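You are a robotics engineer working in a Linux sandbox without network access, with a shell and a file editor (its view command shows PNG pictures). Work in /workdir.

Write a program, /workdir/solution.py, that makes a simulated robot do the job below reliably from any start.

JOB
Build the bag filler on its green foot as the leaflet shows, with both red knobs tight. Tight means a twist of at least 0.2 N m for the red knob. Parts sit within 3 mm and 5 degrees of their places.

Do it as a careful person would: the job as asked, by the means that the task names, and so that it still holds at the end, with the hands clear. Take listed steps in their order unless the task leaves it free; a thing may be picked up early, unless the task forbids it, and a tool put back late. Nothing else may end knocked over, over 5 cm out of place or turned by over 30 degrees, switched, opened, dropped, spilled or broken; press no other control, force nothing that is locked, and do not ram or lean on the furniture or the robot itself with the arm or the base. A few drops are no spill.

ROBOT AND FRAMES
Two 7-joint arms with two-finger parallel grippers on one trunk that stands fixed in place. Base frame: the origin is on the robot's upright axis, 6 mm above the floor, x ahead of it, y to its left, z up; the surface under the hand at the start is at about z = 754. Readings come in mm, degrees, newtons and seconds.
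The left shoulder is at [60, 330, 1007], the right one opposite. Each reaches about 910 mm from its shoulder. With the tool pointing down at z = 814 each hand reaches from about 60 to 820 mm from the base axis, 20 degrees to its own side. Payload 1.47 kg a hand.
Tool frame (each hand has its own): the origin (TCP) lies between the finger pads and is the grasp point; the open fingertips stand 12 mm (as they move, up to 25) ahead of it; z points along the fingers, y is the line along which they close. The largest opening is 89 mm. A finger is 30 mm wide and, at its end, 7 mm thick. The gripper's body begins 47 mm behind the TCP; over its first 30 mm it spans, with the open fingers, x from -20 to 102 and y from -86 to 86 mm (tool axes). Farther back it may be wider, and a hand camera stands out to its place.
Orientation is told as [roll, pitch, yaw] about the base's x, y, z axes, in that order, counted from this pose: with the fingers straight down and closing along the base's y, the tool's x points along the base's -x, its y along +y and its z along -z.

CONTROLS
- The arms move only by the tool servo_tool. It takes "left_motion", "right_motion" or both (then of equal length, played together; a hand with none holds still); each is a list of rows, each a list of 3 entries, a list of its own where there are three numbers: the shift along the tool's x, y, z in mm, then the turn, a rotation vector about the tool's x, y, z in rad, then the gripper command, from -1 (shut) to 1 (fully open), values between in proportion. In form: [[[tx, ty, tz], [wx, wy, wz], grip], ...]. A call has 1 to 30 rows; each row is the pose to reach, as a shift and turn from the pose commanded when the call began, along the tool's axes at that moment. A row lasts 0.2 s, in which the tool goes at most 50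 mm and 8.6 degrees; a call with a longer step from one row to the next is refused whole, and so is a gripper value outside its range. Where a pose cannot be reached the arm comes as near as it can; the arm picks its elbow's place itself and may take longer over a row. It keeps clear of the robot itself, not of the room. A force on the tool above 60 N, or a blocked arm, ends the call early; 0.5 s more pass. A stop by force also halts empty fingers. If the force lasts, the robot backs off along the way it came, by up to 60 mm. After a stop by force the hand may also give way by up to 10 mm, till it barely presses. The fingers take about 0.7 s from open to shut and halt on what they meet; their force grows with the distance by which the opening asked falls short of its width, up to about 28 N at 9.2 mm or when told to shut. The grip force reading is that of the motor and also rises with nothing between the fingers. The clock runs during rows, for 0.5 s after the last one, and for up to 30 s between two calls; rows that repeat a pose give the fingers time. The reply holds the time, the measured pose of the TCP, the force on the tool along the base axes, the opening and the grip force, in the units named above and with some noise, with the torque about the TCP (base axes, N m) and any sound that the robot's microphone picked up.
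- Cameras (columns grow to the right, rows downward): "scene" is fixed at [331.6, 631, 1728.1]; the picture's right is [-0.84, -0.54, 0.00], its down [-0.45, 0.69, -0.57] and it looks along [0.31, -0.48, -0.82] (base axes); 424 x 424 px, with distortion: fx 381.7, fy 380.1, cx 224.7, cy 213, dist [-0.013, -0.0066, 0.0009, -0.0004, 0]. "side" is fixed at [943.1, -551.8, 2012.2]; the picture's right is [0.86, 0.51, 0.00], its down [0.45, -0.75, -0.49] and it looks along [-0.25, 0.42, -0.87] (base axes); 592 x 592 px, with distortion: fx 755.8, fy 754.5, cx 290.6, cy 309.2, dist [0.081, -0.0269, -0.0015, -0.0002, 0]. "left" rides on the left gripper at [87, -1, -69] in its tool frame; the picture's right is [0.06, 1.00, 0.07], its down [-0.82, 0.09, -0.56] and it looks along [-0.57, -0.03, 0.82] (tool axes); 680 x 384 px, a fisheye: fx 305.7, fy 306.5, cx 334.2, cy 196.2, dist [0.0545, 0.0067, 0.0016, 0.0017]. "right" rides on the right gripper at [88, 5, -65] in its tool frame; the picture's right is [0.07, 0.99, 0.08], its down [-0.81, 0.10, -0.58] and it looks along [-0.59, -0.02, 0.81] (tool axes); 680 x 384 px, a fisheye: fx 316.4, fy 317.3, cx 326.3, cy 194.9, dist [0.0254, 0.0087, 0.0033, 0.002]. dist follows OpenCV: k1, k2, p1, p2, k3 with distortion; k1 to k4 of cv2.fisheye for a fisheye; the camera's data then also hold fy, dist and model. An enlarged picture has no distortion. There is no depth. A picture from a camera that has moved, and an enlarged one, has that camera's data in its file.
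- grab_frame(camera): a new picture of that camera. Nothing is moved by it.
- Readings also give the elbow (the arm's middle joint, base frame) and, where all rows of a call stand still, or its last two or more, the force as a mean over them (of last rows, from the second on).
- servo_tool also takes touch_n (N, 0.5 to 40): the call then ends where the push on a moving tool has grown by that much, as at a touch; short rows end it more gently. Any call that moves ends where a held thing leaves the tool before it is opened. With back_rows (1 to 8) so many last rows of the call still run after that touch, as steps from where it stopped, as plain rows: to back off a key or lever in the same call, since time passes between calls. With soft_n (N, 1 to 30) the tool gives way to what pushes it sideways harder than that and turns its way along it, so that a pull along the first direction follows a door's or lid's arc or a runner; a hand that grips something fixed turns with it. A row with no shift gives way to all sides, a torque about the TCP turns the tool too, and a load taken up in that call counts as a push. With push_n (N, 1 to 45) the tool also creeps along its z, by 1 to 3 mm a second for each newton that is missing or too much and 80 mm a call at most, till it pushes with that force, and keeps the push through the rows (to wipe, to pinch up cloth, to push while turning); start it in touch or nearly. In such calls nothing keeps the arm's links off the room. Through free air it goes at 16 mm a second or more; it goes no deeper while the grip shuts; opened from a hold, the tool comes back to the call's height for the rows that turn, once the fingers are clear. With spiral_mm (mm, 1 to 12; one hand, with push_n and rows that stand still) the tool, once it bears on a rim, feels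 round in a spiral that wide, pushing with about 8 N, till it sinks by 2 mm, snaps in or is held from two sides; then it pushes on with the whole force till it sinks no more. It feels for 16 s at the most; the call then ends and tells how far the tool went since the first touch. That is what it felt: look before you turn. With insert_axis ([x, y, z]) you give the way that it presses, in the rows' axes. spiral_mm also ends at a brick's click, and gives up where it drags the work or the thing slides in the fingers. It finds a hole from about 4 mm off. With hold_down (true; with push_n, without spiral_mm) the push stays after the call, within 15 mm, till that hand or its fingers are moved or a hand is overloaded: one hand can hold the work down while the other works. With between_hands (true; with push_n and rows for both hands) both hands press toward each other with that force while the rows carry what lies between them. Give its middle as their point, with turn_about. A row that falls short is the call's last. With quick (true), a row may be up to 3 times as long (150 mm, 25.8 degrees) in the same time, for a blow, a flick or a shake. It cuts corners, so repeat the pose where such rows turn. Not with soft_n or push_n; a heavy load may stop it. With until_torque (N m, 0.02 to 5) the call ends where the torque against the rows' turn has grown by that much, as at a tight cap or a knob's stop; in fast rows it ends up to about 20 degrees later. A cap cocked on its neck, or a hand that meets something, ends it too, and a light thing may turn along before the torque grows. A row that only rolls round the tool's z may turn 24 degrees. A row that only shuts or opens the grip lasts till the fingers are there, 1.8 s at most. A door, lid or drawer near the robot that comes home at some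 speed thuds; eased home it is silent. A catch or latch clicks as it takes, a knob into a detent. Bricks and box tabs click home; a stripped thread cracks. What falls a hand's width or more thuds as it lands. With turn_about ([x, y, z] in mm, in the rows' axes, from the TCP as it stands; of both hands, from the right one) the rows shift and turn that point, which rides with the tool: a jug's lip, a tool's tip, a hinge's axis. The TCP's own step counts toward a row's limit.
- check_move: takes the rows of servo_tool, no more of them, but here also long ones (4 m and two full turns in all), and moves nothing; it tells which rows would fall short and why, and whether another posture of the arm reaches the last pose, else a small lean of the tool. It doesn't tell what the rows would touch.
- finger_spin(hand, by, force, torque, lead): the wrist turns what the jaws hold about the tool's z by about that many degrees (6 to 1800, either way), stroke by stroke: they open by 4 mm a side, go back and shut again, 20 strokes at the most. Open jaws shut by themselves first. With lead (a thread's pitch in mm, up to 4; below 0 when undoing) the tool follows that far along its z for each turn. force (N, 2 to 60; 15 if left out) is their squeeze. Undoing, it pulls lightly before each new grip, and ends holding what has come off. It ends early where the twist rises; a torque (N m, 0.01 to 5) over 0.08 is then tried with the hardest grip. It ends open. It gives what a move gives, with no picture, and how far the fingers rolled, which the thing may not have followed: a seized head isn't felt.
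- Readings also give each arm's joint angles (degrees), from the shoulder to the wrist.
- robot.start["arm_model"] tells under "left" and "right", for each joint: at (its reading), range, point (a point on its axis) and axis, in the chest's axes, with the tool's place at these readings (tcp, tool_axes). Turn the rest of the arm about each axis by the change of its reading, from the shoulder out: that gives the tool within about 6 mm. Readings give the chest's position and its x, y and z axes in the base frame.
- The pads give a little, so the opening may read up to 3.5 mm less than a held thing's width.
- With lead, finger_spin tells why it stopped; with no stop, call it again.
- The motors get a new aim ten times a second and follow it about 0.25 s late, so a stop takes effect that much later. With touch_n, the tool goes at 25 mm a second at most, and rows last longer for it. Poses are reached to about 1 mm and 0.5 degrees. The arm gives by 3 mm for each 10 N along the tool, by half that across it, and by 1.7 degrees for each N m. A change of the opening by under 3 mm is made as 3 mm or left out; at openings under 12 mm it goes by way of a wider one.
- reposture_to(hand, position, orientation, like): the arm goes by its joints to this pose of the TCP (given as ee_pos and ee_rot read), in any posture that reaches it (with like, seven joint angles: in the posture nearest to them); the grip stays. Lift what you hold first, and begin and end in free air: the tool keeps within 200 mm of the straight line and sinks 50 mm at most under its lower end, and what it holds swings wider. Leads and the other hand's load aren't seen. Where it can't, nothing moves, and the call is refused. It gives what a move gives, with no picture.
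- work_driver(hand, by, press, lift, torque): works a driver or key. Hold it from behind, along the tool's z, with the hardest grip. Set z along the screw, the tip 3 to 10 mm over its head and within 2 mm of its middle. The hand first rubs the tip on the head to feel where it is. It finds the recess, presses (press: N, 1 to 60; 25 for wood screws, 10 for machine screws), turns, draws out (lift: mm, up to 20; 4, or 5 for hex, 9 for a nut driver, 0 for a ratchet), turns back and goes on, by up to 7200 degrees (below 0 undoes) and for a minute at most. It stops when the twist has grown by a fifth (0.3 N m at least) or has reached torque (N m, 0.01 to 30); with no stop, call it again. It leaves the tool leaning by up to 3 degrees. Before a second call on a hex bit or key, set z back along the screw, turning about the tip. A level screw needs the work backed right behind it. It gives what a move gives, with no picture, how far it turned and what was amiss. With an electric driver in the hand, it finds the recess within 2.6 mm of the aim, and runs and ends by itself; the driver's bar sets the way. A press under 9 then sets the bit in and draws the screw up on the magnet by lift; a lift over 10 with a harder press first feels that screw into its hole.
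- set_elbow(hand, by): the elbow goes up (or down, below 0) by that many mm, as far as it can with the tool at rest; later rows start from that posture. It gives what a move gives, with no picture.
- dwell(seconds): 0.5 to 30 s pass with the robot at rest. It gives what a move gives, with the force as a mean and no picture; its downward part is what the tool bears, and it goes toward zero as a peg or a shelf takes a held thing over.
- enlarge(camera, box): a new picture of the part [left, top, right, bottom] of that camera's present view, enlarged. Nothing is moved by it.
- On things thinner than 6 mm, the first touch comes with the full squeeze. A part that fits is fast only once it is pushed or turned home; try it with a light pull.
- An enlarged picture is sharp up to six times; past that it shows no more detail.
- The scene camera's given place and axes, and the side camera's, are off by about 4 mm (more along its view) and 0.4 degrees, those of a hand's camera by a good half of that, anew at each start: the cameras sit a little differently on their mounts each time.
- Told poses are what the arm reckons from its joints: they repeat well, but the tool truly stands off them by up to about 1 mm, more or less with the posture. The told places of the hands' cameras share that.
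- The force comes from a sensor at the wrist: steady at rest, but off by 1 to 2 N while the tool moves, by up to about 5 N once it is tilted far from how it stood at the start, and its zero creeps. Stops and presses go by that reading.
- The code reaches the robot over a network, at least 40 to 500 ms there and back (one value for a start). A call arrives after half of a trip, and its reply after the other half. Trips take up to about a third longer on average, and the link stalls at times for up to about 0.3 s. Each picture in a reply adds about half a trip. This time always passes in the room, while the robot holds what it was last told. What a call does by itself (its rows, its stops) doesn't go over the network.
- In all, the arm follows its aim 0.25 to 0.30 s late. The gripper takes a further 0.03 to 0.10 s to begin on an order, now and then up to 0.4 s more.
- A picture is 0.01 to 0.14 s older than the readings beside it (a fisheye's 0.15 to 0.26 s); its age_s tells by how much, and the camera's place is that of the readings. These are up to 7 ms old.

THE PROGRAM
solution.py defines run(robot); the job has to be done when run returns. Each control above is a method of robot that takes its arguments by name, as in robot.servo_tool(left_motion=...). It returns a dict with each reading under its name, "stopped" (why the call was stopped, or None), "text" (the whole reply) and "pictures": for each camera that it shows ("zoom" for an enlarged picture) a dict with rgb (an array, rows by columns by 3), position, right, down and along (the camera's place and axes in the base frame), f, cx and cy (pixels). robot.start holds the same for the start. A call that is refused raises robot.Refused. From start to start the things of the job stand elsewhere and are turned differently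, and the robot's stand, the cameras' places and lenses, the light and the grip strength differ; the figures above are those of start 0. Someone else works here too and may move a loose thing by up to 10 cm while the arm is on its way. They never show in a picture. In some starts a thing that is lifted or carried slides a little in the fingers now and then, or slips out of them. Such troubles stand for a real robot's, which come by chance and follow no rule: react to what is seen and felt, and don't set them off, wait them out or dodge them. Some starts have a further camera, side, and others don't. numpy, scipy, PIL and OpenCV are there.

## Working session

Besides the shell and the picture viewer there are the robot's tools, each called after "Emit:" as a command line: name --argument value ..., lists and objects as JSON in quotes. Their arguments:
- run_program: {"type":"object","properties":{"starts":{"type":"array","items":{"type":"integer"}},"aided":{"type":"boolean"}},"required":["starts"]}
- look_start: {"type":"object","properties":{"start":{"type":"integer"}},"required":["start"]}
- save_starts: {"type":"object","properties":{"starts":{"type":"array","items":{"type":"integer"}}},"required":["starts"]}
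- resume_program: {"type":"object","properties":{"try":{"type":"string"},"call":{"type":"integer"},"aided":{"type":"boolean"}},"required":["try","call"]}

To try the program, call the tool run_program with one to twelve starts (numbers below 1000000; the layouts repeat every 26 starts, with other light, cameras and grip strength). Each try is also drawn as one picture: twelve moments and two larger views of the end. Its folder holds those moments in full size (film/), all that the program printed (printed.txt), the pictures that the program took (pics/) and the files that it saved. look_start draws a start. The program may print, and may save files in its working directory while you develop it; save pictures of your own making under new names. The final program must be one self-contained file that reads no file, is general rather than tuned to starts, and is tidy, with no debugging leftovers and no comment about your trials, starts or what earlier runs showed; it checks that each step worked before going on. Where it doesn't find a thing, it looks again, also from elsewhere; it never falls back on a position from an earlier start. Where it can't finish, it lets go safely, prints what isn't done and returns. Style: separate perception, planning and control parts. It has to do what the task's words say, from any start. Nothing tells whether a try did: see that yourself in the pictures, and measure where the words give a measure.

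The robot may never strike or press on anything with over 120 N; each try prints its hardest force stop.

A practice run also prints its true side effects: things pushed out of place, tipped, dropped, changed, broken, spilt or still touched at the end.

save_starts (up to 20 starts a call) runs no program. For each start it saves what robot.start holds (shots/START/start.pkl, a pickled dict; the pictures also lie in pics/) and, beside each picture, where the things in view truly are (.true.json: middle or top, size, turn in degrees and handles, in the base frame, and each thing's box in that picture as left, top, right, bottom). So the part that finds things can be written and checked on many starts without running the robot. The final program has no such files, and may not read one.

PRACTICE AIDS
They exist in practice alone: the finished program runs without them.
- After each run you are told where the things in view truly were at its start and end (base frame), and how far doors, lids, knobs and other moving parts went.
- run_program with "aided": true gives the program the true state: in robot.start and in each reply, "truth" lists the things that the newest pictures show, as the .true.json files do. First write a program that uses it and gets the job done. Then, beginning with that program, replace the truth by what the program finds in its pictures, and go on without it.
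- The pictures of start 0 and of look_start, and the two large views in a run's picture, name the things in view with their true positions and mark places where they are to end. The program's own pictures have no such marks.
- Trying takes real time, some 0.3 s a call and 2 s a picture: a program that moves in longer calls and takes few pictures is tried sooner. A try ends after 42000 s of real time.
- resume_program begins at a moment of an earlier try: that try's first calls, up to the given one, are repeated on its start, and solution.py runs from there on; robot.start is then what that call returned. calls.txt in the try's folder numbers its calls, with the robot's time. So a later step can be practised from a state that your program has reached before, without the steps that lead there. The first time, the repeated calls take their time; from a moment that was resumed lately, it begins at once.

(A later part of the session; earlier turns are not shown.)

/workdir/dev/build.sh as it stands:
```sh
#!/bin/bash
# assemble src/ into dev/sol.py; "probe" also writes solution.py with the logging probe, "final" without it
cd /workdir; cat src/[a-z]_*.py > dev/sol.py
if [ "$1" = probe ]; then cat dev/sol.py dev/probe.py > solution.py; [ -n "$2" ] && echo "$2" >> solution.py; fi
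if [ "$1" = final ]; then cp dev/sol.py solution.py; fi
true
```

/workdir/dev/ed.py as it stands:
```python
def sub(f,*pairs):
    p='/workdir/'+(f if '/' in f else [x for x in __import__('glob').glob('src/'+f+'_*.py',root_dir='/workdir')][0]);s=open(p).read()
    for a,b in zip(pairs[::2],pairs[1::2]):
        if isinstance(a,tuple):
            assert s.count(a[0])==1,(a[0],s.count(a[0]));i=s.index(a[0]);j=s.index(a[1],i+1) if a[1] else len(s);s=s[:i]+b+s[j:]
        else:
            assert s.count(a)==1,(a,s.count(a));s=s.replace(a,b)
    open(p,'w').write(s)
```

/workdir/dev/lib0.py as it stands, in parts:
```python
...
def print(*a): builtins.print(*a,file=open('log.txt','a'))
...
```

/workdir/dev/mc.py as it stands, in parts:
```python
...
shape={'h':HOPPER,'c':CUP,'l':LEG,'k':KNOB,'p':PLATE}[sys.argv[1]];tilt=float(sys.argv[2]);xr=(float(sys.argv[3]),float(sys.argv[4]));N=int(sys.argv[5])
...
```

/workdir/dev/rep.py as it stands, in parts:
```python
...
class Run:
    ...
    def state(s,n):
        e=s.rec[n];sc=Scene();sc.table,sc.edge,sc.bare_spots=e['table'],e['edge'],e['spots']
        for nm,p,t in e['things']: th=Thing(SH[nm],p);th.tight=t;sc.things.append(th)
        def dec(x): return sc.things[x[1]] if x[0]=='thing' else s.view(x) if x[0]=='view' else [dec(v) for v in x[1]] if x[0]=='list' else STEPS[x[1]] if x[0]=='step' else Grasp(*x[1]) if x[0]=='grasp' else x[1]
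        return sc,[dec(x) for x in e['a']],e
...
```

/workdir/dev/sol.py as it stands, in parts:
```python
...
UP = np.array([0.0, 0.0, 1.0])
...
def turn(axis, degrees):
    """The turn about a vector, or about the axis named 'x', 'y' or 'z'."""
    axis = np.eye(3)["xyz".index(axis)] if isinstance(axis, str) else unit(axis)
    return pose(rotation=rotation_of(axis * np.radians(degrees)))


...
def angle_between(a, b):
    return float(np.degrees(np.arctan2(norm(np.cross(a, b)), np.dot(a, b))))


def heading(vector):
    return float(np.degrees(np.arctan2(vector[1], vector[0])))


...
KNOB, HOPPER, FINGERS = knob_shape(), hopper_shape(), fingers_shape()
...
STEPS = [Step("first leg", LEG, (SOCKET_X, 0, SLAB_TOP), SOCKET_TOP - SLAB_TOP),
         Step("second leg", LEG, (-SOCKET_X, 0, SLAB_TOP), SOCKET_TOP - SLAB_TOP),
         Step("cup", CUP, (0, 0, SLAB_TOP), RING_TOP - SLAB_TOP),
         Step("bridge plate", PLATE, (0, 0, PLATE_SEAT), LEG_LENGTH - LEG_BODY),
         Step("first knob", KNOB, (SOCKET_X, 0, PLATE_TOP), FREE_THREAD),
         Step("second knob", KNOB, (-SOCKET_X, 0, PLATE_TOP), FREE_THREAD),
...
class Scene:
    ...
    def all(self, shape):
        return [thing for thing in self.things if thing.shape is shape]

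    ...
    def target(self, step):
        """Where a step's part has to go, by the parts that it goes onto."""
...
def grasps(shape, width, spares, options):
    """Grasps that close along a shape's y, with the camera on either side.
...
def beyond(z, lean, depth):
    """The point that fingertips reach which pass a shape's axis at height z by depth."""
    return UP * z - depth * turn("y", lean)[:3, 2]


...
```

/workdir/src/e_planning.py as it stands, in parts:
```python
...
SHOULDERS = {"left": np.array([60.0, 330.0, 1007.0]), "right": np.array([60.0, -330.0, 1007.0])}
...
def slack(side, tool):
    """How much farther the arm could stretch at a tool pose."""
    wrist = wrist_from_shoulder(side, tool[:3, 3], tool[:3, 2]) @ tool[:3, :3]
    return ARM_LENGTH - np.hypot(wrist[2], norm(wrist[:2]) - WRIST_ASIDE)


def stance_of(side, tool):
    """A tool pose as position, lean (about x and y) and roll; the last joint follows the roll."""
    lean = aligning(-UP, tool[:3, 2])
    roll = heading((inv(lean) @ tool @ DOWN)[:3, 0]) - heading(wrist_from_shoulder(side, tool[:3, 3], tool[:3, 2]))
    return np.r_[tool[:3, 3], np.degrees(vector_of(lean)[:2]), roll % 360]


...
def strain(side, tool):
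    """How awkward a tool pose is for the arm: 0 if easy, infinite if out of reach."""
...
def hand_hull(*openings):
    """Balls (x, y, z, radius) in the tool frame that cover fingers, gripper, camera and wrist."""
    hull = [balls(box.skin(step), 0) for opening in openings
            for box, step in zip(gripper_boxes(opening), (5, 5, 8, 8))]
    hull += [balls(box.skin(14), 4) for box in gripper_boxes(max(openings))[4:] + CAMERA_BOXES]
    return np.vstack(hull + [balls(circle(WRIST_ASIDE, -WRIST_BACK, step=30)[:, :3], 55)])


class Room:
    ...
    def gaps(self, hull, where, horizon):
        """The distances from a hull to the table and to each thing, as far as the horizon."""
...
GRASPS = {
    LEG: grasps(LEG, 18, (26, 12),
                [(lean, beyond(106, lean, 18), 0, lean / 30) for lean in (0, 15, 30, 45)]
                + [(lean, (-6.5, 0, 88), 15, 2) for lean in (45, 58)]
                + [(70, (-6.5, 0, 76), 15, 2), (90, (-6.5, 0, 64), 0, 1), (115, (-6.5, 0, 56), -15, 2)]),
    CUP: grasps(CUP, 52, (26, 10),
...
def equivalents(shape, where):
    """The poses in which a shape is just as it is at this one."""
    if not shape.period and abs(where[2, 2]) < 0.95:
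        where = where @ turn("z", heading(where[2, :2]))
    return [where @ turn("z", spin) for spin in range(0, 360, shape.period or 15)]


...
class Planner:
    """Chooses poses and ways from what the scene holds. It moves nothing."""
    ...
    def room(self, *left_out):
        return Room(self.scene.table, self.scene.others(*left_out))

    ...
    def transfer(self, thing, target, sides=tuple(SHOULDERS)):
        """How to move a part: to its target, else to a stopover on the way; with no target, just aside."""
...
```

```bash
cd /workdir/dev && grep -n "(58, -6, 83)" ../src/e_planning.py && cat > h2.py <<'E'
from rep import *
R=Run('014_start24');sc,a,e=R.state(72)
for th,(nm,p,t) in zip(sc.things,e['after']): th.pose=p
P=Planner(sc);h=sc.all(HOPPER)[0];room=P.room(h)
p=P.transfer(h,sc.target(STEPS[-1]));print(p and (p.cost,p.side,p.grasp.width,angle_between(-UP,p.grasp.tool[:3,2]),p.stopover is not None))
for side in SHOULDERS:
  for g in GRASPS[HOPPER]:
    for same in equivalents(HOPPER,h.pose):
        tool=same@g.tool;lean=angle_between(-UP,tool[:3,2])
        if lean<65 and slack(side,tool)>0 and g.opening in (18,53):
            gp=room.gaps(hand_hull(g.width,g.opening),tool,14);i=gp.argmin()
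            print(side,g.width,round(angle_between(-UP,g.tool[:3,2])),np.array((slack(side,tool),lean,strain(side,tool),gp[i],stance_of(side,tool)[5])).round(0),room.bounds[i][0].shape.name if i<len(room.bounds) else 'table',tool[:3,2].round(2))
E
python h2.py
```

```text
143:                      for lean, x, z in ((20, 9, 81), (35, 4.5, 81), (50, 0, 81), (58, -6, 83), (68, -11, 86))])
None
left 4 58 [  6.  55.  inf -20. 236.] knob [ 0.57 -0.59 -0.58]
left 4 58 [  6.  55.  inf -18.  56.] knob [ 0.57 -0.59 -0.58]
left 4 68 [ 16.  56.   3. -49. 244.] knob [ 0.69 -0.46 -0.56]
left 4 68 [ 16.  56.   4. -45.  64.] knob [ 0.69 -0.46 -0.56]
left 33 70 [ 30.  56.   3. -57.  72.] cup [ 0.71 -0.43 -0.56]
left 33 70 [ 14.  42.   3. -47.  80.] knob [ 0.59 -0.32 -0.74]
left 33 90 [ 31.  62.  inf -58. 270.] plate [ 0.87 -0.14 -0.47]
left 33 90 [ 12.  48.   3. -18. 275.] plate [ 0.75 -0.02 -0.67]
left 33 90 [ 31.  62.  inf -59.  90.] cup [ 0.87 -0.14 -0.47]
left 33 90 [ 12.  48.   3. -19.  95.] plate [ 0.75 -0.02 -0.67]
right 33 70 [  9.  56.  inf -57.  14.] cup [ 0.71 -0.43 -0.56]
right 33 70 [  4.  42.  inf -47.  23.] knob [ 0.59 -0.32 -0.74]
right 33 90 [ 59.  62.  inf -58. 208.] plate [ 0.87 -0.14 -0.47]
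right 33 90 [ 54.  48.   2. -18. 215.] plate [ 0.75 -0.02 -0.67]
right 33 90 [ 37.  35.   1.  -6. 222.] table [ 0.57  0.1  -0.81]
right 33 90 [  3.  25.  inf   1. 229.] table [ 0.36  0.22 -0.91]
right 33 90 [ 59.  62.  inf -59.  28.] cup [ 0.87 -0.14 -0.47]
right 33 90 [ 54.  48.  inf -19.  35.] plate [ 0.75 -0.02 -0.67]
right 33 90 [37. 35. inf -6. 42.] table [ 0.57  0.1  -0.81]
right 33 90 [ 3. 25. inf  0. 49.] board's fittings [ 0.36  0.22 -0.91]
right 33 110 [ 70.  59.   3. -14. 230.] table [ 0.81  0.28 -0.51]
right 33 110 [ 62.  50.   2.  -9. 234.] table [ 0.65  0.4  -0.65]
right 33 110 [ 36.  42.   1.  -2. 237.] table [ 0.45  0.51 -0.74]
right 33 110 [ 70.  59.  inf -38.  50.] table [ 0.81  0.28 -0.51]
right 33 110 [ 62.  50.  inf -29.  54.] table [ 0.65  0.4  -0.65]
right 33 110 [ 36.  42.   2. -21.  57.] table [ 0.45  0.51 -0.74]
right 33 128 [ 11.  58.   4. -11. 244.] board's fittings [ 0.29  0.79 -0.53]
right 33 128 [ 65.  64.  inf -13. 244.] board's fittings [ 0.65  0.62 -0.43]
right 33 128 [ 45.  60.   3. -13. 244.] board's fittings [ 0.48  0.72 -0.51]
right 33 128 [ 11.  58.   5. -57.  64.] table [ 0.29  0.79 -0.53]
right 33 128 [ 65.  64.  inf -67.  64.] table [ 0.65  0.62 -0.43]
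right 33 128 [ 45.  60.   4. -63.  64.] table [ 0.48  0.72 -0.51]
```

```bash
cd /workdir/dev && cat > e1.py <<'E'
from ed import sub
sub('e','''    + grasps(HOPPER, 33, (30, 20),
             [(70, beyond(12, 70, 9), 0, 2.5)] + [(lean, beyond(16, lean, 9), 0, 2) for lean in (90, 110, 128)]),''',
'''    + grasps(HOPPER, 33, (26, 10),
             [(70, beyond(12, 70, 9), 0, 2.5)] + [(lean, beyond(16, lean, 9), 0, 2) for lean in (90, 110, 128)]
             + [(lean, beyond(16, lean, 4.5), 0, 4) for lean in (90, 102)]),''',
'''    if not shape.period and abs(where[2, 2]) < 0.95:
        where = where @ turn("z", heading(where[2, :2]))
    return [where @ turn("z", spin) for spin in range(0, 360, shape.period or 15)]''',
'''    spins = np.arange(0, 360, shape.period or 15)
    if not shape.period and abs(where[2, 2]) < 0.95:
        spins = heading(where[2, :2]) + np.arange(0, 360, 7.5)
    return [where @ turn("z", spin) for spin in spins]''')
E
python e1.py; ./build.sh; time python h2.py | head -1; python mc.py h 70 750 900 50;  python mc.py c 90 600 900 50
```

```text
(np.float64(16.226338897785965), 'right', 33, 101.99999999999999, True)
30 none 0 relay 10 maxtime 10
[]
30 none 7 relay 16 maxtime 8
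[(729, -334, 125), (769, -1, 315), (857, 168, 94), (862, -230, 234), (869, 143, 81), (896, -177, 284), (899, -43, 40)]
real	0m6.583s
user	0m6.485s
sys	0m0.064s
```

```bash
cd /workdir/dev && cat > e1.py <<'E'
from ed import sub
sub('e','''                + [(lean, beyond(50, lean, 14), 0, 1) for lean in (70, 90, 110)]''',
'''                + [(lean, beyond(50, lean, depth), 0, 14 / depth) for lean in (70, 90, 110) for depth in (14, 5)]''')
E
python e1.py; ./build.sh;  python mc.py c 90 600 900 50; python mc.py l 90 500 850 40; python mc.py k 54 450 800 40; python mc.py p 0 500 850 40
```

```text
30 none 3 relay 20 maxtime 11
[(862, -230, 234), (896, -177, 284), (899, -43, 40)]
23 none 8 relay 10 maxtime 1
[(642, 2, 182), (718, -385, 315), (729, 197, 73), (751, -203, 30), (799, 168, 94), (814, 143, 81), (815, -35, 347), (846, -177, 284)]
23 none 9 relay 14 maxtime 2
[(474, 71, 170), (525, -130, 154), (560, -315, 116), (627, -37, 95), (647, -1, 315), (689, -42, 193), (764, 143, 81), (765, -35, 347), (796, -177, 284)]
23 none 8 relay 0 maxtime 0
[(781, -49, 75), (797, 90, 88), (799, -369, 289), (799, 168, 94), (814, 143, 81), (815, -35, 347), (816, -66, 155), (846, -177, 284)]
```

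```bash
cd /workdir; grep -h "touch_n': 25" runs/01[24]*/log.txt | cut -c1-220; grep "#46 " runs/014_start13/log.txt | cut -c1-420; sed -n 40,50p runs/014_start13/calls.txt | cut -c1-400
```

```text
147s #73     . servo_ r 30 {'touch_n': 25} [500.6, -10.8, 793.9] [0.5, 0.4, -86.4] F [7.7, -0.3, -0.1] [0.04, -0.12, 0.24] w 31.8 J [-14.  42. -48.]  
149s #74     . servo_ r 7 {'touch_n': 25} [468.8, -0.5, 794.1] [0.5, 0.0, -91.1] F [8.0, -1.8, 0.0] [-0.07, -0.25, 0.4] w 31.8 J [-14.  41. -40.]  
242s #118     . servo_ l 3 {'touch_n': 25} [458.3, -20.0, 794.6] [-0.5, 0.0, 89.7] F [8.5, 0.6, 0.3] [-0.16, -0.18, -0.11] w 31.8 J [ 16.  42. -60.]  
151s #82     . servo_ l 25 {'touch_n': 25} [486.0, 50.2, 798.7] [-0.6, 0.1, 84.4] F [5.3, 0.6, 1.3] [0.12, 0.39, 0.03] w 32.0 J [ -9.  39. -56.]  
117s #54     . servo_ l 25 {'touch_n': 25} [366.3, -138.0, 795.3] [-0.5, -0.2, 91.8] F [6.8, 2.1, 0.6] [0.12, -0.21, 0.22] w 32.0 J [-16.  45. -20.]  
96s #40     . servo_ l 26 {'touch_n': 25} [361.1, -101.5, 791.7] [-0.5, 0.2, 75.1] F [3.7, -0.5, 1.5] [0.38, -0.11, 0.21] w 32.0 J [-19.  41. -37.]  
271s #171     . servo_ l 30 {'touch_n': 25} [426.0, -151.5, 802.4] [-0.6, 0.0, 105.5] F [4.6, 2.1, 0.3] [0.07, 0.16, -0.12] w 32.1 J [-22.  52.  -8.]  
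274s #172     . servo_ l 10 {'touch_n': 25} [376.7, -160.3, 802.1] [-0.3, -0.1, 103.9] F [4.4, 1.2, 0.0] [0.08, -0.38, 0.17] w 32.1 J [-22.  50.  -5.]  
99s #46     . servo_ l 6 {'touch_n': 25} [469.9, 54.4, 793.7] [0.1, 0.0, 60.8] F [-7.8, 6.1, 6.7] [-0.01, 0.69, -0.11] w 32.0 J [ -8.  38. -80.] stopped in row 6 (left hand): the force on the tool changed by as much as w
93s #40     . servo_ l 25 {'touch_n': 25} [366.3, -138.0, 794.8] [-0.6, 0.2, 92.0] F [6.4, 1.3, 0.0] [0.01, 0.05, 0.18] w 32.0 J [-16.  44. -20.]  
103s #43     . servo_ l 19 {'touch_n': 25} [512.0, 30.9, 802.4] [-0.4, 0.0, 119.7] F [2.5, 5.4, -0.1] [-0.21, -0.74, 0.36] w 32.0 J [  2.  43. -28.]  
99s #39     . servo_ l 30 {'touch_n': 25} [567.7, 23.2, 800.5] [-0.1, 0.7, 172.9] F [6.1, -3.0, 0.1] [0.19, 0.12, -0.39] w 31.9 J [ 6. 47. 21.]  
105s #40     . servo_ l 24 {'touch_n': 25} [479.0, -47.9, 801.4] [-0.3, 0.7, -159.8] F [7.4, 4.0, 0.2] [0.21, -0.11, 0.07] w 31.9 J [ 7. 45. 58.]  
93s #40     . servo_ l 26 {'touch_n': 25} [360.5, -104.0, 791.8] [-0.4, 0.2, 75.5] F [4.4, -1.0, 1.1] [0.51, -0.14, 0.1] w 32.0 J [-18.  41. -36.]  
118s #58     . servo_ l 30 {'touch_n': 25} [538.8, 83.2, 794.3] [-0.5, 0.0, 94.2] F [7.5, 2.2, -0.1] [0.01, -0.16, -0.31] w 32.4 J [ 11.  42. -66.]  
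120s #59     . servo_ l 10 {'touch_n': 25} [497.2, 56.2, 794.4] [-0.3, -0.1, 102.9] F [6.9, 2.9, 0.1] [0.0, -0.1, -0.13] w 32.4 J [ 12.  40. -53.]  
205s #105     . servo_ l 3 {'touch_n': 25} [490.9, 66.7, 795.1] [-0.2, 0.3, 103.5] F [5.1, 1.5, -0.1] [0.06, -0.15, -0.45] w 32.0 J [ 14.  39. -55.]  
99s #46     . servo_ l 6 {'touch_n': 25} [469.9, 54.4, 793.7] [0.1, 0.0, 60.8] F [-7.8, 6.1, 6.7] [-0.01, 0.69, -0.11] w 32.0 J [ -8.  38. -80.] stopped in row 6 (left hand): the force on the tool changed by as much as was asked; the commanded pose now lies on the row's line, as far along as th 
40 90.2 s servo_tool
41 90.4 s enlarge
42 93.0 s servo_tool
43 94.3 s servo_tool
44 95.5 s servo_tool
45 97.2 s servo_tool
46 99.2 s servo_tool
47 101.0 s servo_tool
48 102.8 s servo_tool
49 109.0 s servo_tool
50 110.5 s servo_tool
```

```bash
cd /workdir; for f in runs/0{0,1}*/log.txt; do grep -h "touch_n': 25" $f | sed -e "s#^#${f:5:12} #" | sed -e 's/{.*} \[[^F]*F/F/' | cut -c1-130 | head -1; done
```

```text
010_start13/ 105s #52     . servo_ l 13 F [-2.0, 1.5, -0.1] [0.45, 0.46, -0.3] w 32.3 J [ 3. 57. 24.]  
011_start0/l 142s #73     . servo_ r 30 F [7.9, -0.2, 0.1] [-0.01, -0.15, 0.01] w 31.8 J [-2. 42. 34.]  
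011_start13/ 100s #47     . servo_ l 5 F [5.2, -1.7, 0.0] [-0.11, 0.38, -0.1] w 32.0 J [-1. 37.  5.]  
011_start5/l 88s #39     . servo_ l 26 F [1.6, 1.4, -2.2] [-0.16, -0.06, 0.27] w 32.0 J [-7. 40. 46.]  
012_start0/l 147s #73     . servo_ r 30 F [7.7, -0.3, -0.1] [0.04, -0.12, 0.24] w 31.8 J [-14.  42. -48.]  
012_start10/ 151s #82     . servo_ l 25 F [5.3, 0.6, 1.3] [0.12, 0.39, 0.03] w 32.0 J [ -9.  39. -56.]  
012_start16/ 117s #54     . servo_ l 25 F [6.8, 2.1, 0.6] [0.12, -0.21, 0.22] w 32.0 J [-16.  45. -20.]  
012_start5/l 96s #40     . servo_ l 26 F [3.7, -0.5, 1.5] [0.38, -0.11, 0.21] w 32.0 J [-19.  41. -37.]  
012_start7/l 271s #171     . servo_ l 30 F [4.6, 2.1, 0.3] [0.07, 0.16, -0.12] w 32.1 J [-22.  52.  -8.]  
014_start13/ 99s #46     . servo_ l 6 F [-7.8, 6.1, 6.7] [-0.01, 0.69, -0.11] w 32.0 J [ -8.  38. -80.] stopped in row 6 (left han
014_start16/ 93s #40     . servo_ l 25 F [6.4, 1.3, 0.0] [0.01, 0.05, 0.18] w 32.0 J [-16.  44. -20.]  
014_start24/ 103s #43     . servo_ l 19 F [2.5, 5.4, -0.1] [-0.21, -0.74, 0.36] w 32.0 J [  2.  43. -28.]  
014_start4/l 99s #39     . servo_ l 30 F [6.1, -3.0, 0.1] [0.19, 0.12, -0.39] w 31.9 J [ 6. 47. 21.]  
014_start5/l 93s #40     . servo_ l 26 F [4.4, -1.0, 1.1] [0.51, -0.14, 0.1] w 32.0 J [-18.  41. -36.]  
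014_start8/l 118s #58     . servo_ l 30 F [7.5, 2.2, -0.1] [0.01, -0.16, -0.31] w 32.4 J [ 11.  42. -66.]  
```

```bash
cd /workdir && dev/build.sh probe "MOST_TROUBLES=6" && tail -3 solution.py | cut -c1-100
```

```text
    except Exception: print(_tb.format_exc()[-600:]);_log(_tb.format_exc())
    _log('END');_pickle.dump((_S['rec'],_S['pics']),open('rec.pkl','wb'))
MOST_TROUBLES=6
```

Emit:
run_program --starts '[128,105,106,107,110,113,115,116,118,119,127,129]' --aided true

```text
start 128: the program ran to its end; ended at 1094 s after 378 calls; force stops 0; side effects: none; picture: runs/015_start128/film.png
truly, at the start (base frame, mm): green filler foot middle [661.0, 110.0, 780.0], turned 36.0 degrees; square leg middle [636.0, 327.0, 838.0], turned -171.0 degrees; square leg middle [644.0, 258.0, 838.0], turned 100.0 degrees; white bag cup middle [879.0, -176.0, 811.0], turned 118.0 degrees; green bridge plate middle [668.0, -164.0, 780.0], turned -41.0 degrees; orange hopper middle [845.0, -15.0, 793.0], turned 113.0 degrees; red knob middle [575.0, 328.0, 792.0], turned -71.0 degrees; red knob middle [585.0, 278.0, 792.0], turned -97.0 degrees; leg block middle [615.0, 290.0, 772.0], turned -84.0 degrees; bag filler leaflet middle [727.0, 532.0, 894.0], turned -74.0 degrees; hopper board middle [745.0, -164.0, 785.0], turned -95.0 degrees
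truly, at the end (base frame, mm): green filler foot middle [585.0, 57.0, 780.0], turned 36.0 degrees; square leg middle [649.0, 104.0, 844.0], turned 124.0 degrees; square leg middle [520.0, 11.0, 844.0], turned 36.0 degrees; white bag cup middle [585.0, 58.0, 823.0], turned -131.0 degrees; green bridge plate middle [585.0, 58.0, 904.0], turned 35.0 degrees; orange hopper middle [845.0, -15.0, 793.0], turned 113.0 degrees; red knob middle [575.0, 328.0, 792.0], turned -71.0 degrees; red knob middle [649.0, 104.0, 919.0], turned 22.0 degrees; white counting dish middle [588.0, -532.0, 778.0], turned -61.0 degrees; leg block middle [615.0, 290.0, 772.0], turned -84.0 degrees; bag filler leaflet middle [744.0, 547.0, 894.0], turned -70.0 degrees
truly, parts that move: carton flap turns from 0 (shut) to 80 (open) degrees: -0.1 at the start, -0.1 to -0.1 on the way, -0.1 at the end
Trouble: the left hand did not get to its goal: it fell short
Trouble: the left hand did not get to its goal: it fell short
Trouble: there is no way to take the knob
Trouble: there is no way to take the knob
Trouble: the knob is not where it was seen
Trouble: there is no way to take the knob
Trouble: there is no way to take the knob
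Not done: second knob, hopper

start 105: the program ran to its end; ended at 1025 s after 346 calls; force stops 0; side effects: none; picture: runs/015_start105/film.png
truly, at the start (base frame, mm): green filler foot middle [698.0, 53.0, 784.0], turned -178.0 degrees; square leg middle [649.0, 239.0, 842.0], turned 97.0 degrees; square leg middle [658.0, 169.0, 842.0], turned 101.0 degrees; white bag cup middle [733.0, -330.0, 823.0], turned -114.0 degrees; green bridge plate middle [627.0, -237.0, 788.0], turned -117.0 degrees; orange hopper middle [758.0, -217.0, 825.0], turned 134.0 degrees; red knob middle [594.0, 245.0, 796.0], turned 35.0 degrees; red knob middle [602.0, 153.0, 796.0], turned 92.0 degrees; leg block middle [629.0, 201.0, 775.0], turned -83.0 degrees; hopper board middle [700.0, -247.0, 788.0], turned -110.0 degrees; white counting dish middle [405.0, -514.0, 781.0], turned -107.0 degrees
truly, at the end (base frame, mm): green filler foot middle [574.0, 16.0, 784.0], turned -156.0 degrees; square leg middle [501.0, -16.0, 848.0], turned 112.0 degrees; square leg middle [648.0, 48.0, 848.0], turned 112.0 degrees; white bag cup middle [575.0, 16.0, 827.0], turned -46.0 degrees; green bridge plate middle [574.0, 16.0, 907.0], turned -156.0 degrees; orange hopper middle [574.0, 15.0, 926.0], turned 166.0 degrees; red knob middle [501.0, -16.0, 923.0], turned 130.0 degrees; red knob middle [648.0, 48.0, 923.0], turned -159.0 degrees; white counting dish middle [405.0, -514.0, 781.0], turned -107.0 degrees; kitchen scale tare button middle [544.0, -574.0, 784.0], slid to -0.0 (shut 0.0, open 2.0); kitchen scale middle [645.0, -556.0, 774.0], turned -113.0 degrees; leg block middle [628.0, 201.0, 775.0], turned -83.0 degrees
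truly, parts that move: kitchen scale tare button slides from 0 (shut) to 2 (open) mm: -0 at the start, -0 to -0 on the way, -0 at the end; carton flap turns from 0 (shut) to 80 (open) degrees: -0.1 at the start, -0.1 to -0.1 on the way, -0.1 at the end
Trouble: the foot did not slide freely
The bag filler is built and both knobs are tight.

start 106: the program did not end by itself; ended at 77 s after 38 calls; force stops 0; side effects: none; picture: runs/015_start106/film.png
truly, at the start (base frame, mm): green filler foot middle [638.0, -124.0, 777.0], turned -30.0 degrees; square leg middle [642.0, 77.0, 835.0], turned 149.0 degrees; square leg middle [609.0, 16.0, 835.0], turned 61.0 degrees; white bag cup middle [566.0, -458.0, 816.0], turned 107.0 degrees; green bridge plate middle [497.0, -357.0, 781.0], turned 80.0 degrees; orange hopper middle [619.0, -354.0, 818.0], turned 159.0 degrees; red knob middle [576.0, 84.0, 789.0], turned -154.0 degrees; red knob middle [562.0, 25.0, 789.0], turned -71.0 degrees; hopper board middle [563.0, -389.0, 781.0], turned -105.0 degrees; leg block middle [604.0, 59.0, 768.0], turned -119.0 degrees
truly, at the end (base frame, mm): green filler foot middle [638.0, -124.0, 777.0], turned -30.0 degrees; square leg middle [642.0, 77.0, 835.0], turned 149.0 degrees; square leg middle [609.0, 16.0, 835.0], turned 61.0 degrees; white bag cup middle [566.0, -458.0, 816.0], turned 107.0 degrees; green bridge plate middle [497.0, -357.0, 781.0], turned 80.0 degrees; orange hopper middle [619.0, -354.0, 818.0], turned 159.0 degrees; red knob middle [576.0, 84.0, 789.0], turned -154.0 degrees; red knob middle [562.0, 25.0, 789.0], turned -71.0 degrees; hopper board middle [563.0, -389.0, 781.0], turned -105.0 degrees; leg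 block middle [604.0, 59.0, 768.0], turned -119.0 degrees
truly, parts that move: carton flap turns from 0 (shut) to 80 (open) degrees: -0.1 at the start, -0.1 to -0.1 on the way, -0.1 at the end

start 107: the program ran to its end; ended at 950 s after 318 calls; force stops 0; side effects: none; picture: runs/015_start107/film.png
truly, at the start (base frame, mm): green filler foot middle [698.0, -44.0, 769.0], turned 124.0 degrees; square leg middle [617.0, 237.0, 827.0], turned 116.0 degrees; square leg middle [645.0, 173.0, 827.0], turned -68.0 degrees; white bag cup middle [750.0, -352.0, 808.0], turned -158.0 degrees; green bridge plate middle [670.0, -287.0, 773.0], turned 76.0 degrees; orange hopper middle [774.0, -258.0, 810.0], turned -6.0 degrees; red knob middle [586.0, 212.0, 781.0], turned 118.0 degrees; red knob middle [588.0, 160.0, 781.0], turned -178.0 degrees; leg block middle [608.0, 195.0, 760.0], turned -66.0 degrees; white counting dish middle [598.0, -666.0, 766.0], turned -107.0 degrees
truly, at the end (base frame, mm): green filler foot middle [559.0, 29.0, 769.0], turned 156.0 degrees; square leg middle [632.0, -3.0, 833.0], turned 65.0 degrees; square leg middle [486.0, 61.0, 833.0], turned -115.0 degrees; white bag cup middle [559.0, 30.0, 812.0], turned -77.0 degrees; green bridge plate middle [559.0, 29.0, 892.0], turned 157.0 degrees; orange hopper middle [559.0, 30.0, 911.0], turned 30.0 degrees; red knob middle [632.0, -3.0, 908.0], turned -52.0 degrees; red knob middle [486.0, 61.0, 908.0], turned -16.0 degrees; bag filler leaflet middle [757.0, 432.0, 883.0], turned -81.0 degrees; leg block middle [608.0, 195.0, 760.0], turned -66.0 degrees
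truly, parts that move: carton flap turns from 0 (shut) to 80 (open) degrees: -0.1 at the start, -0.1 to -0.1 on the way, -0.1 at the end; kitchen scale tare button slides from 0 (shut) to 2 (open) mm: -0 at the start, -0 to -0 on the way, -0 at the end
The bag filler is built and both knobs are tight.

start 110: the program ran to its end; ended at 1246 s after 509 calls; force stops 0; side effects: none; picture: runs/015_start110/film.png
truly, at the start (base frame, mm): green filler foot middle [703.0, 232.0, 771.0], turned 6.0 degrees; square leg middle [655.0, 457.0, 830.0], turned 81.0 degrees; square leg middle [648.0, 388.0, 830.0], turned -94.0 degrees; white bag cup middle [798.0, -76.0, 810.0], turned -157.0 degrees; green bridge plate middle [713.0, -28.0, 776.0], turned 105.0 degrees; orange hopper middle [825.0, 25.0, 812.0], turned 136.0 degrees; red knob middle [590.0, 466.0, 783.0], turned 11.0 degrees; red knob middle [589.0, 406.0, 783.0], turned -36.0 degrees; white counting dish middle [602.0, -394.0, 769.0], turned -59.0 degrees; leg block middle [627.0, 425.0, 763.0], turned -96.0 degrees; bag filler leaflet middle [787.0, 661.0, 886.0], turned -79.0 degrees
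truly, at the end (base frame, mm): green filler foot middle [631.0, 232.0, 771.0], turned 0.0 degrees; square leg middle [711.0, 233.0, 836.0], turned 90.0 degrees; square leg middle [551.0, 232.0, 836.0], turned -90.0 degrees; white bag cup middle [630.0, 232.0, 814.0], turned -47.0 degrees; green bridge plate middle [559.0, 59.0, 758.0], turned 0.0 degrees; orange hopper middle [825.0, 25.0, 812.0], turned 136.0 degrees; red knob middle [590.0, 466.0, 783.0], turned 11.0 degrees; red knob middle [588.0, 406.0, 783.0], turned -36.0 degrees; white counting dish middle [602.0, -394.0, 769.0], turned -59.0 degrees; leg block middle [626.0, 425.0, 763.0], turned -96.0 degrees
truly, parts that move: carton flap turns from 0 (shut) to 80 (open) degrees: -0.1 at the start, -0.1 to -0.1 on the way, -0.1 at the end; kitchen scale tare button slides from 0 (shut) to 2 (open) mm: -0 at the start, -0 to -0 on the way, -0 at the end; right goods cupboard door turns from 0 (shut) to 100 (open) degrees: 0 at the start, 0 to 0 on the way, 0 at the end
Trouble: the cup slipped out of the fingers
Trouble: there is no way to take the plate
Trouble: the plate slipped out of the fingers
Trouble: the plate slipped out of the fingers
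Trouble: there is no way to take the plate
Trouble: there is no way to take the plate
Trouble: the plate slipped out of the fingers
Not done: bridge plate, first knob, second knob, hopper

start 113: the program ran to its end; ended at 815 s after 313 calls; force stops 0; side effects: none; picture: runs/015_start113/film.png
truly, at the start (base frame, mm): green filler foot middle [663.0, 85.0, 772.0], turned -15.0 degrees; square leg middle [534.0, 289.0, 828.0], turned -70.0 degrees; square leg middle [556.0, 223.0, 828.0], turned -156.0 degrees; white bag cup middle [625.0, -248.0, 809.0], turned -45.0 degrees; green bridge plate middle [532.0, -172.0, 775.0], turned -124.0 degrees; orange hopper middle [661.0, -133.0, 811.0], turned 71.0 degrees; red knob middle [498.0, 251.0, 782.0], turned -161.0 degrees; red knob middle [507.0, 186.0, 782.0], turned -26.0 degrees; hopper board middle [612.0, -177.0, 775.0], turned -95.0 degrees; leg block middle [521.0, 248.0, 762.0], turned -71.0 degrees; bag filler leaflet middle [665.0, 542.0, 884.0], turned -81.0 degrees
truly, at the end (base frame, mm): green filler foot middle [581.0, 70.0, 770.0], turned 8.0 degrees; square leg middle [502.0, 58.0, 834.0], turned -82.0 degrees; square leg middle [660.0, 81.0, 834.0], turned -171.0 degrees; white bag cup middle [581.0, 70.0, 813.0], turned 8.0 degrees; green bridge plate middle [487.0, -108.0, 762.0], turned -114.0 degrees; orange hopper middle [661.0, -133.0, 811.0], turned 71.0 degrees; red knob middle [497.0, 251.0, 782.0], turned -161.0 degrees; red knob middle [507.0, 186.0, 782.0], turned -26.0 degrees; white counting dish middle [419.0, -528.0, 768.0], turned -71.0 degrees; leg block middle [521.0, 248.0, 762.0], turned -71.0 degrees; bag filler leaflet middle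 [665.0, 542.0, 884.0], turned -81.0 degrees
truly, parts that move: carton flap turns from 0 (shut) to 80 (open) degrees: -0.2 at the start, -0.2 to -0.1 on the way, -0.1 at the end; kitchen scale tare button slides from 0 (shut) to 2 (open) mm: -0 at the start, -0 to -0 on the way, -0 at the end
Trouble: the plate slipped out of the fingers
Trouble: there is no way to take the plate
Trouble: there is no way to take the plate
Trouble: there is no way to take the plate
Trouble: there is no way to take the plate
Trouble: there is no way to take the plate
Trouble: there is no way to take the plate
Not done: bridge plate, first knob, second knob, hopper

start 115: the simulator could not run this start; take another

start 116: the simulator could not run this start; take another

start 118: the program ran to its end; ended at 957 s after 292 calls; force stops 0; side effects: none; picture: runs/015_start118/film.png
truly, at the start (base frame, mm): green filler foot middle [607.0, -51.0, 788.0], turned -8.0 degrees; square leg middle [543.0, 210.0, 847.0], turned 129.0 degrees; square leg middle [585.0, 154.0, 847.0], turned -138.0 degrees; white bag cup middle [627.0, -354.0, 827.0], turned 18.0 degrees; green bridge plate middle [503.0, -241.0, 793.0], turned -109.0 degrees; orange hopper middle [698.0, -253.0, 818.0], turned -69.0 degrees; red knob middle [511.0, 163.0, 800.0], turned -61.0 degrees; red knob middle [529.0, 120.0, 800.0], turned -121.0 degrees; hopper board middle [569.0, -264.0, 793.0], turned -109.0 degrees; leg block middle [544.0, 167.0, 780.0], turned -53.0 degrees
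truly, at the end (base frame, mm): green filler foot middle [516.0, -15.0, 788.0], turned -18.0 degrees; square leg middle [592.0, -39.0, 853.0], turned 71.0 degrees; square leg middle [440.0, 10.0, 853.0], turned 160.0 degrees; white bag cup middle [517.0, -14.0, 831.0], turned 44.0 degrees; green bridge plate middle [515.0, -14.0, 912.0], turned 162.0 degrees; orange hopper middle [516.0, -14.0, 930.0], turned -34.0 degrees; red knob middle [592.0, -39.0, 927.0], turned 18.0 degrees; red knob middle [440.0, 10.0, 927.0], turned 130.0 degrees; hopper board middle [569.0, -264.0, 793.0], turned -109.0 degrees; kitchen scale tare button middle [455.0, -668.0, 789.0], slid to -0.0 (shut 0.0, open 2.0); kitchen scale middle [548.0, -626.0, 779.0], turned -98.0 degrees; leg block middle [544.0, 167.0, 780.0], turned -53.0 degrees; white counting dish middle [340.0, -692.0, 786.0], turned -136.0 degrees; bag filler leaflet middle [766.0, 414.0, 903.0], turned -93.0 degrees
truly, parts that move: carton flap turns from 0 (shut) to 80 (open) degrees: -0.1 at the start, -0.1 to -0.1 on the way, -0.1 at the end; kitchen scale tare button slides from 0 (shut) to 2 (open) mm: -0 at the start, -0 to -0 on the way, -0 at the end
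The bag filler is built and both knobs are tight.

start 119: the simulator could not run this start; take another

start 127: the simulator could not run this start; take another

start 129: the simulator could not run this start; take another
```

```bash
cd /workdir; ls runs/ | grep 015; cat runs/015_start106/printed.txt | tail -5; tail -3 runs/015_start106/log.txt | cut -c1-200; free -m; dmesg 2>/dev/null | tail -3; cat /sys/fs/cgroup/memory.events 2>/dev/null; cat /sys/fs/cgroup/memory.peak /sys/fs/cgroup/memory.max 2>/dev/null
```

```text
015_start105
015_start106
015_start107
015_start110
015_start113
015_start115
015_start116
015_start118
015_start119
015_start127
015_start128
015_start129
62s #30     . servo_ r 7  [565.3, -200.0, 1090.3] [-0.3, 33.8, 180.0] F [0.2, 0.2, -0.2] [-0.03, 0.01, -0.02] w 13.5 J [-30.  41.  36.]  
74s #35     . servo_ r 7  [439.6, -220.0, 1088.8] [0.2, 32.7, -179.6] F [0.0, 0.4, 0.1] [-0.05, 0.0, -0.03] w 13.5 J [-36.  54.  44.]  
76s #36     . servo_ l 7  [439.6, 219.9, 1089.9] [-0.1, 34.1, -179.8] F [-0.2, 0.2, 0.3] [-0.02, 0.0, -0.01] w 13.5 J [-21.  46.  33.]  
               total        used        free      shared  buff/cache   available
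Mem:            3984         347        3511          13         350        3637
Swap:              0           0           0
```

```bash
cd /workdir; V=1 W=150 dev/lg 015_start128 | grep -B7 -A1 "TROUBLE the left"; echo; V=1 W=190 dev/lg 015_start113 | grep -m1 -B14 -A1 "TROUBLE"
```

```text
542s #217 =refit_foot[43] pic82 0.52 cam [-0. -0. -0.2] [-0.3 -1.7 -0.3] 0s foot@[584. 59.5 777.5] tilt 0.0 err [-1. 2.5 -2.5] (0) moved 2.8 0.7
542s #217 =refit_mounted[44] pic82 1.0 0s leg@[649.1 104.9 841.7] tilt 0.3 err [0.1 0.9 -2.3] (0) moved 0.8 2.2
542s #217 =refit_mounted[45] pic82 1.0 0s leg@[519.3 13. 841.6] tilt 0.1 err [-0.7 2. -2.4] (0) moved 1.0 1.5
542s #217 =refit_mounted[46] pic82 1.0 0s cup@[585. 58.8 820.5] tilt 0.1 err [-0. 0.8 -2.5] (0) moved 1.3 0.3
542s #217 =refit_mounted[47] pic82 1.0 0s plate@[583.6 58.1 900.5] tilt 0.5 err [-0.4 1.1 -3.5] (0) moved 1.4 0.5
542s #217 > locate left knob
548s #218 . l 22 [874.3 324.8 872.5] [-31.3 8.1 107.5] F [-17.1 -4.6 25.7] [1.4 0.02 0.66] w 87.1 J [44. 39. -87.] 
548s #218 TROUBLE the left hand did not get to its goal: it fell short
548s #218 > survey
554s #219 . l 23 [569.6 217.2 1077.4] [3.1 31.9 -179.2] F [0.3 -0.2 -0.5] [0.04 -0.01 0.01] w 88.9 J [40. 45. -15.] 
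554s #219 TROUBLE the left hand did not get to its goal: it fell short
554s #219 > survey

431s #165 > pick left plate cost 1.6 lean 0 at [-0. 0. 24.3] open 74 relay False 
433s #166 . l 2 [504.1 -142.4 926.3] [14.4 5.0 -156.6] F [0.1 0.5 0.1] [-0.07 0.02 -0.02] w 73.7 J [0. 45. 69.] 
439s #167 . l 23 [529.9 -170.5 902.9] [-0.5 0.0 63.9] F [0.4 0.6 -0.1] [-0.1 0.06 0.0] w 73.7 J [-18. 77. -62.] 
441s #168 . l 5 [531.2 -171.5 827.2] [0.3 -0.2 56.3] F [0.0 0.2 0.1] [-0.04 0.0 -0.01] w 73.7 J [-20. 69. -68.] 
441s #169 =refit[37] pic63 0.87 0s plate@[531.6 -172. 774.5] tilt 0.0 err [-0.4 0. -0.5] (0) moved 0.1 0.1
444s #170 . l 5 {touch_n: 5} [531.6 -172.4 807.4] [0.3 -0.2 56.3] F [0.3 0.1 0.1] [-0.02 0.04 -0.01] w 73.7 J [-20. 67. -68.] 
445s #171 . l 3 {touch_n: 5} [531.9 -171.9 798.3] [0.3 -0.1 56.3] F [0.0 0.3 0.0] [-0.04 0.01 0.0] w 73.7 J [-20. 66. -68.] 
447s #172 . l 2 {touch_n: 5} [531.7 -171.4 794.0] [0.3 -0.2 56.3] F [-0.1 0.5 0.1] [-0.08 -0.02 0.0] w 73.7 J [-20. 66. -68.] 
448s #173 . l 2 [531.7 -171.5 794.0] [0.2 -0.2 56.3] F [-0.5 0.8 0.4] [-0.02 -0.04 0.0] w 52.1 J [-20. 65. -68.] 
452s #174 . l 13 {touch_n: 12} [531.8 -171.5 848.9] [0.2 -0.1 56.3] F [0.1 0.0 -2.9] [0.0 0.01 -0.01] w 52.1 J [-19. 72. -69.] 
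452s #175 =refit_held[38] pic64 1.02 0s plate@[531.4 -171.4 829. ] tilt 0.2 err [0.4 0.6 -0. ] (0) moved 0.6 0.4
452s #175 > insert left plate
452s #175 > aim left plate
456s #176 . l 29 [503.0 -100.7 969.2] [-0.1 0.1 74.2] F [0.3 0.2 0.1] [-0.04 0.03 -0.01] w 0.0 J [-12. 75. -55.] stopped in row 9 (left hand): the held thing left the tool; the commanded pos
456s #176 TROUBLE the plate slipped out of the fingers
458s #177 . l 6 [502.7 -100.6 1029.3] [0.0 0.0 74.1] F [0.4 0.3 0.0] [-0.04 0.05 -0.01] w 0.0 J [-12. 85. -56.] 
```

```bash
cd /workdir; V=1 W=190 dev/lg 015_start110 | grep -B11 "TROUBLE.*slipped" | grep -v "touch_n: 5"
```

```text
379s #133 . r 8 [764.9 -95.3 907.6] [0.1 29.6 -150.0] F [0.0 -0.4 0.1] [0.04 0.0 0.02] w 78.0 J [-2. 29. -13.] 
379s #134 =refit[26] pic51 0.98 0s cup@[797.9 -76.1 810.3] tilt 0.0 err [-0.1 -0.1 0.3] (0) moved 0.0 0.0
388s #138 . r 2 [794.7 -77.6 846.9] [0.5 29.8 -149.8] F [-0.1 -0.3 -0.1] [0.03 -0.03 0.03] w 51.5 J [-3. 27. -12.] 
392s #139 . r 13 {touch_n: 12} [794.7 -78.3 902.7] [0.5 29.8 -149.8] F [-0.1 -0.1 -0.6] [0.02 -0.04 -0.01] w 51.5 J [-3. 34. -12.] 
392s #140 =refit_held[27] pic52 1.08 0s cup@[798. -76.3 865.3] tilt 0.2 err [0. 0.7 0.3] (0) moved 0.7 0.4
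392s #140 > insert right cup
392s #140 > aim right cup
398s #141 . r 24 [627.3 227.1 949.4] [0.2 29.8 -163.7] F [0.1 -0.2 0.1] [0.02 0.01 0.01] w 0.0 J [-17. 53. 39.] stopped in row 20 (right hand): the held thing left the tool; the commanded po
398s #141 TROUBLE the cup slipped out of the fingers
--
850s #352 =refit[69] pic150 0.92 0s plate@[529.6 -31. 756.7] tilt 0.0 err [-0.4 0. -1.3] (0) moved 0.9 1.4
850s #352 =pin_down[68] pic150 1.0 0s plate@[529.6 -31. 756.7] tilt 0.0 err [-0.4 0. -1.3] (0) moved 0.9 1.4
850s #352 > pick right plate cost 12.8 lean 0 at [-0. 0. 24.3] open 74 relay True 
854s #353 . r 2 [529.6 -31.2 909.3] [-0.2 -0.1 177.6] F [-0.5 -0.4 0.2] [0.07 -0.07 0.01] w 73.5 J [-6. 59. 39.] 
858s #354 . r 17 [529.8 -31.1 808.9] [0.1 -0.1 -89.9] F [-0.3 -0.1 0.3] [0.03 -0.06 0.0] w 73.5 J [-19. 47. -45.] 
858s #355 =refit[70] pic151 0.85 0s plate@[529.7 -31. 756.9] tilt 0.0 err [-0.3 0. -1.1] (0) moved 0.1 0.0
866s #359 . r 2 [530.3 -31.4 776.3] [0.1 -0.2 -89.9] F [-1.2 0.0 0.4] [-0.1 -0.16 0.0] w 52.0 J [-21. 44. -44.] 
869s #360 . r 13 {touch_n: 12} [530.0 -31.1 824.0] [0.2 -0.4 -89.8] F [-0.8 -0.2 0.2] [0.05 -0.13 0.02] w 0.0 J [-18. 49. -45.] stopped in row 11 (right hand): the held thing left the tool; 
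869s #360 TROUBLE the plate slipped out of the fingers
--
940s #387 . r 2 [526.1 -31.5 909.6] [0.1 -0.3 177.6] F [-0.4 0.1 0.1] [0.0 -0.08 0.01] w 74.0 J [-17. 61. 47.] 
944s #388 . r 18 [525.9 -30.5 809.4] [-0.1 -0.2 -89.0] F [-0.9 -0.1 0.2] [0.03 -0.14 0.01] w 73.5 J [-38. 54. -34.] 
944s #389 =refit[80] pic162 0.88 0s plate@[526.1 -30.6 756.9] tilt 0.0 err [0.1 -0.6 -1.1] (0) moved 0.2 0.0
952s #393 . r 2 [525.9 -31.3 777.0] [0.0 -0.2 -89.0] F [-0.5 0.4 0.3] [-0.09 -0.05 -0.01] w 52.0 J [-40. 50. -32.] 
956s #394 . r 13 {touch_n: 12} [526.0 -31.3 831.2] [0.0 -0.2 -89.0] F [-0.6 -0.2 -3.5] [0.02 -0.11 0.0] w 52.0 J [-36. 56. -35.] 
956s #395 =refit_held[81] pic163 0.96 0s plate@[525.9 -30.1 811.2] tilt 0.2 err [-0.1 -0.1 -0.8] (0) moved 0.5 0.3
956s #395 > lay_down right 
959s #396 . r 15 [544.4 -110.1 822.3] [0.2 0.2 -65.5] F [-0.6 0.1 -0.2] [-0.01 -0.1 0.01] w 0.0 J [-39. 53. -64.] stopped in row 8 (right hand): the held thing left the tool; the commanded p
959s #396 TROUBLE the plate slipped out of the fingers
--
1224s #499 =refit[116] pic199 0.75 0s plate@[559.1 60.2 755.9] tilt 0.0 err [-0.9 0.2 -2.1] (0) moved 0.9 1.3
1224s #499 =pin_down[115] pic199 1.0 0s plate@[559.1 60.2 755.9] tilt 0.0 err [-0.9 0.2 -2.1] (0) moved 0.9 1.3
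1224s #499 > pick left plate cost 3.3 lean 0 at [-0. 0. 24.3] open 74 relay False 
1226s #500 . l 2 [559.2 60.0 908.6] [-0.1 0.0 -138.6] F [0.2 -0.7 0.6] [0.1 0.04 0.01] w 74.0 J [-49. 76. 99.] 
1230s #501 . l 11 [559.0 60.2 808.8] [-0.1 0.0 179.9] F [0.3 -0.8 0.5] [0.12 0.05 0.0] w 74.0 J [-62. 70. 64.] 
1230s #502 =refit[117] pic200 0.74 0s plate@[559.3 60.1 756.1] tilt 0.0 err [-0.7 0.1 -1.9] (0) moved 0.2 0.0
1237s #506 . l 2 [558.5 60.3 775.7] [-0.1 0.0 179.9] F [0.5 -1.0 0.6] [0.09 0.08 -0.01] w 52.0 J [-65. 68. 65.] 
1239s #507 . l 13 {touch_n: 12} [558.9 60.2 797.7] [0.0 0.1 179.9] F [0.3 -0.7 0.4] [0.09 0.03 0.0] w 0.0 J [-63. 69. 64.] stopped in row 5 (left hand): the held thing left the tool; the com
1239s #507 TROUBLE the plate slipped out of the fingers
```

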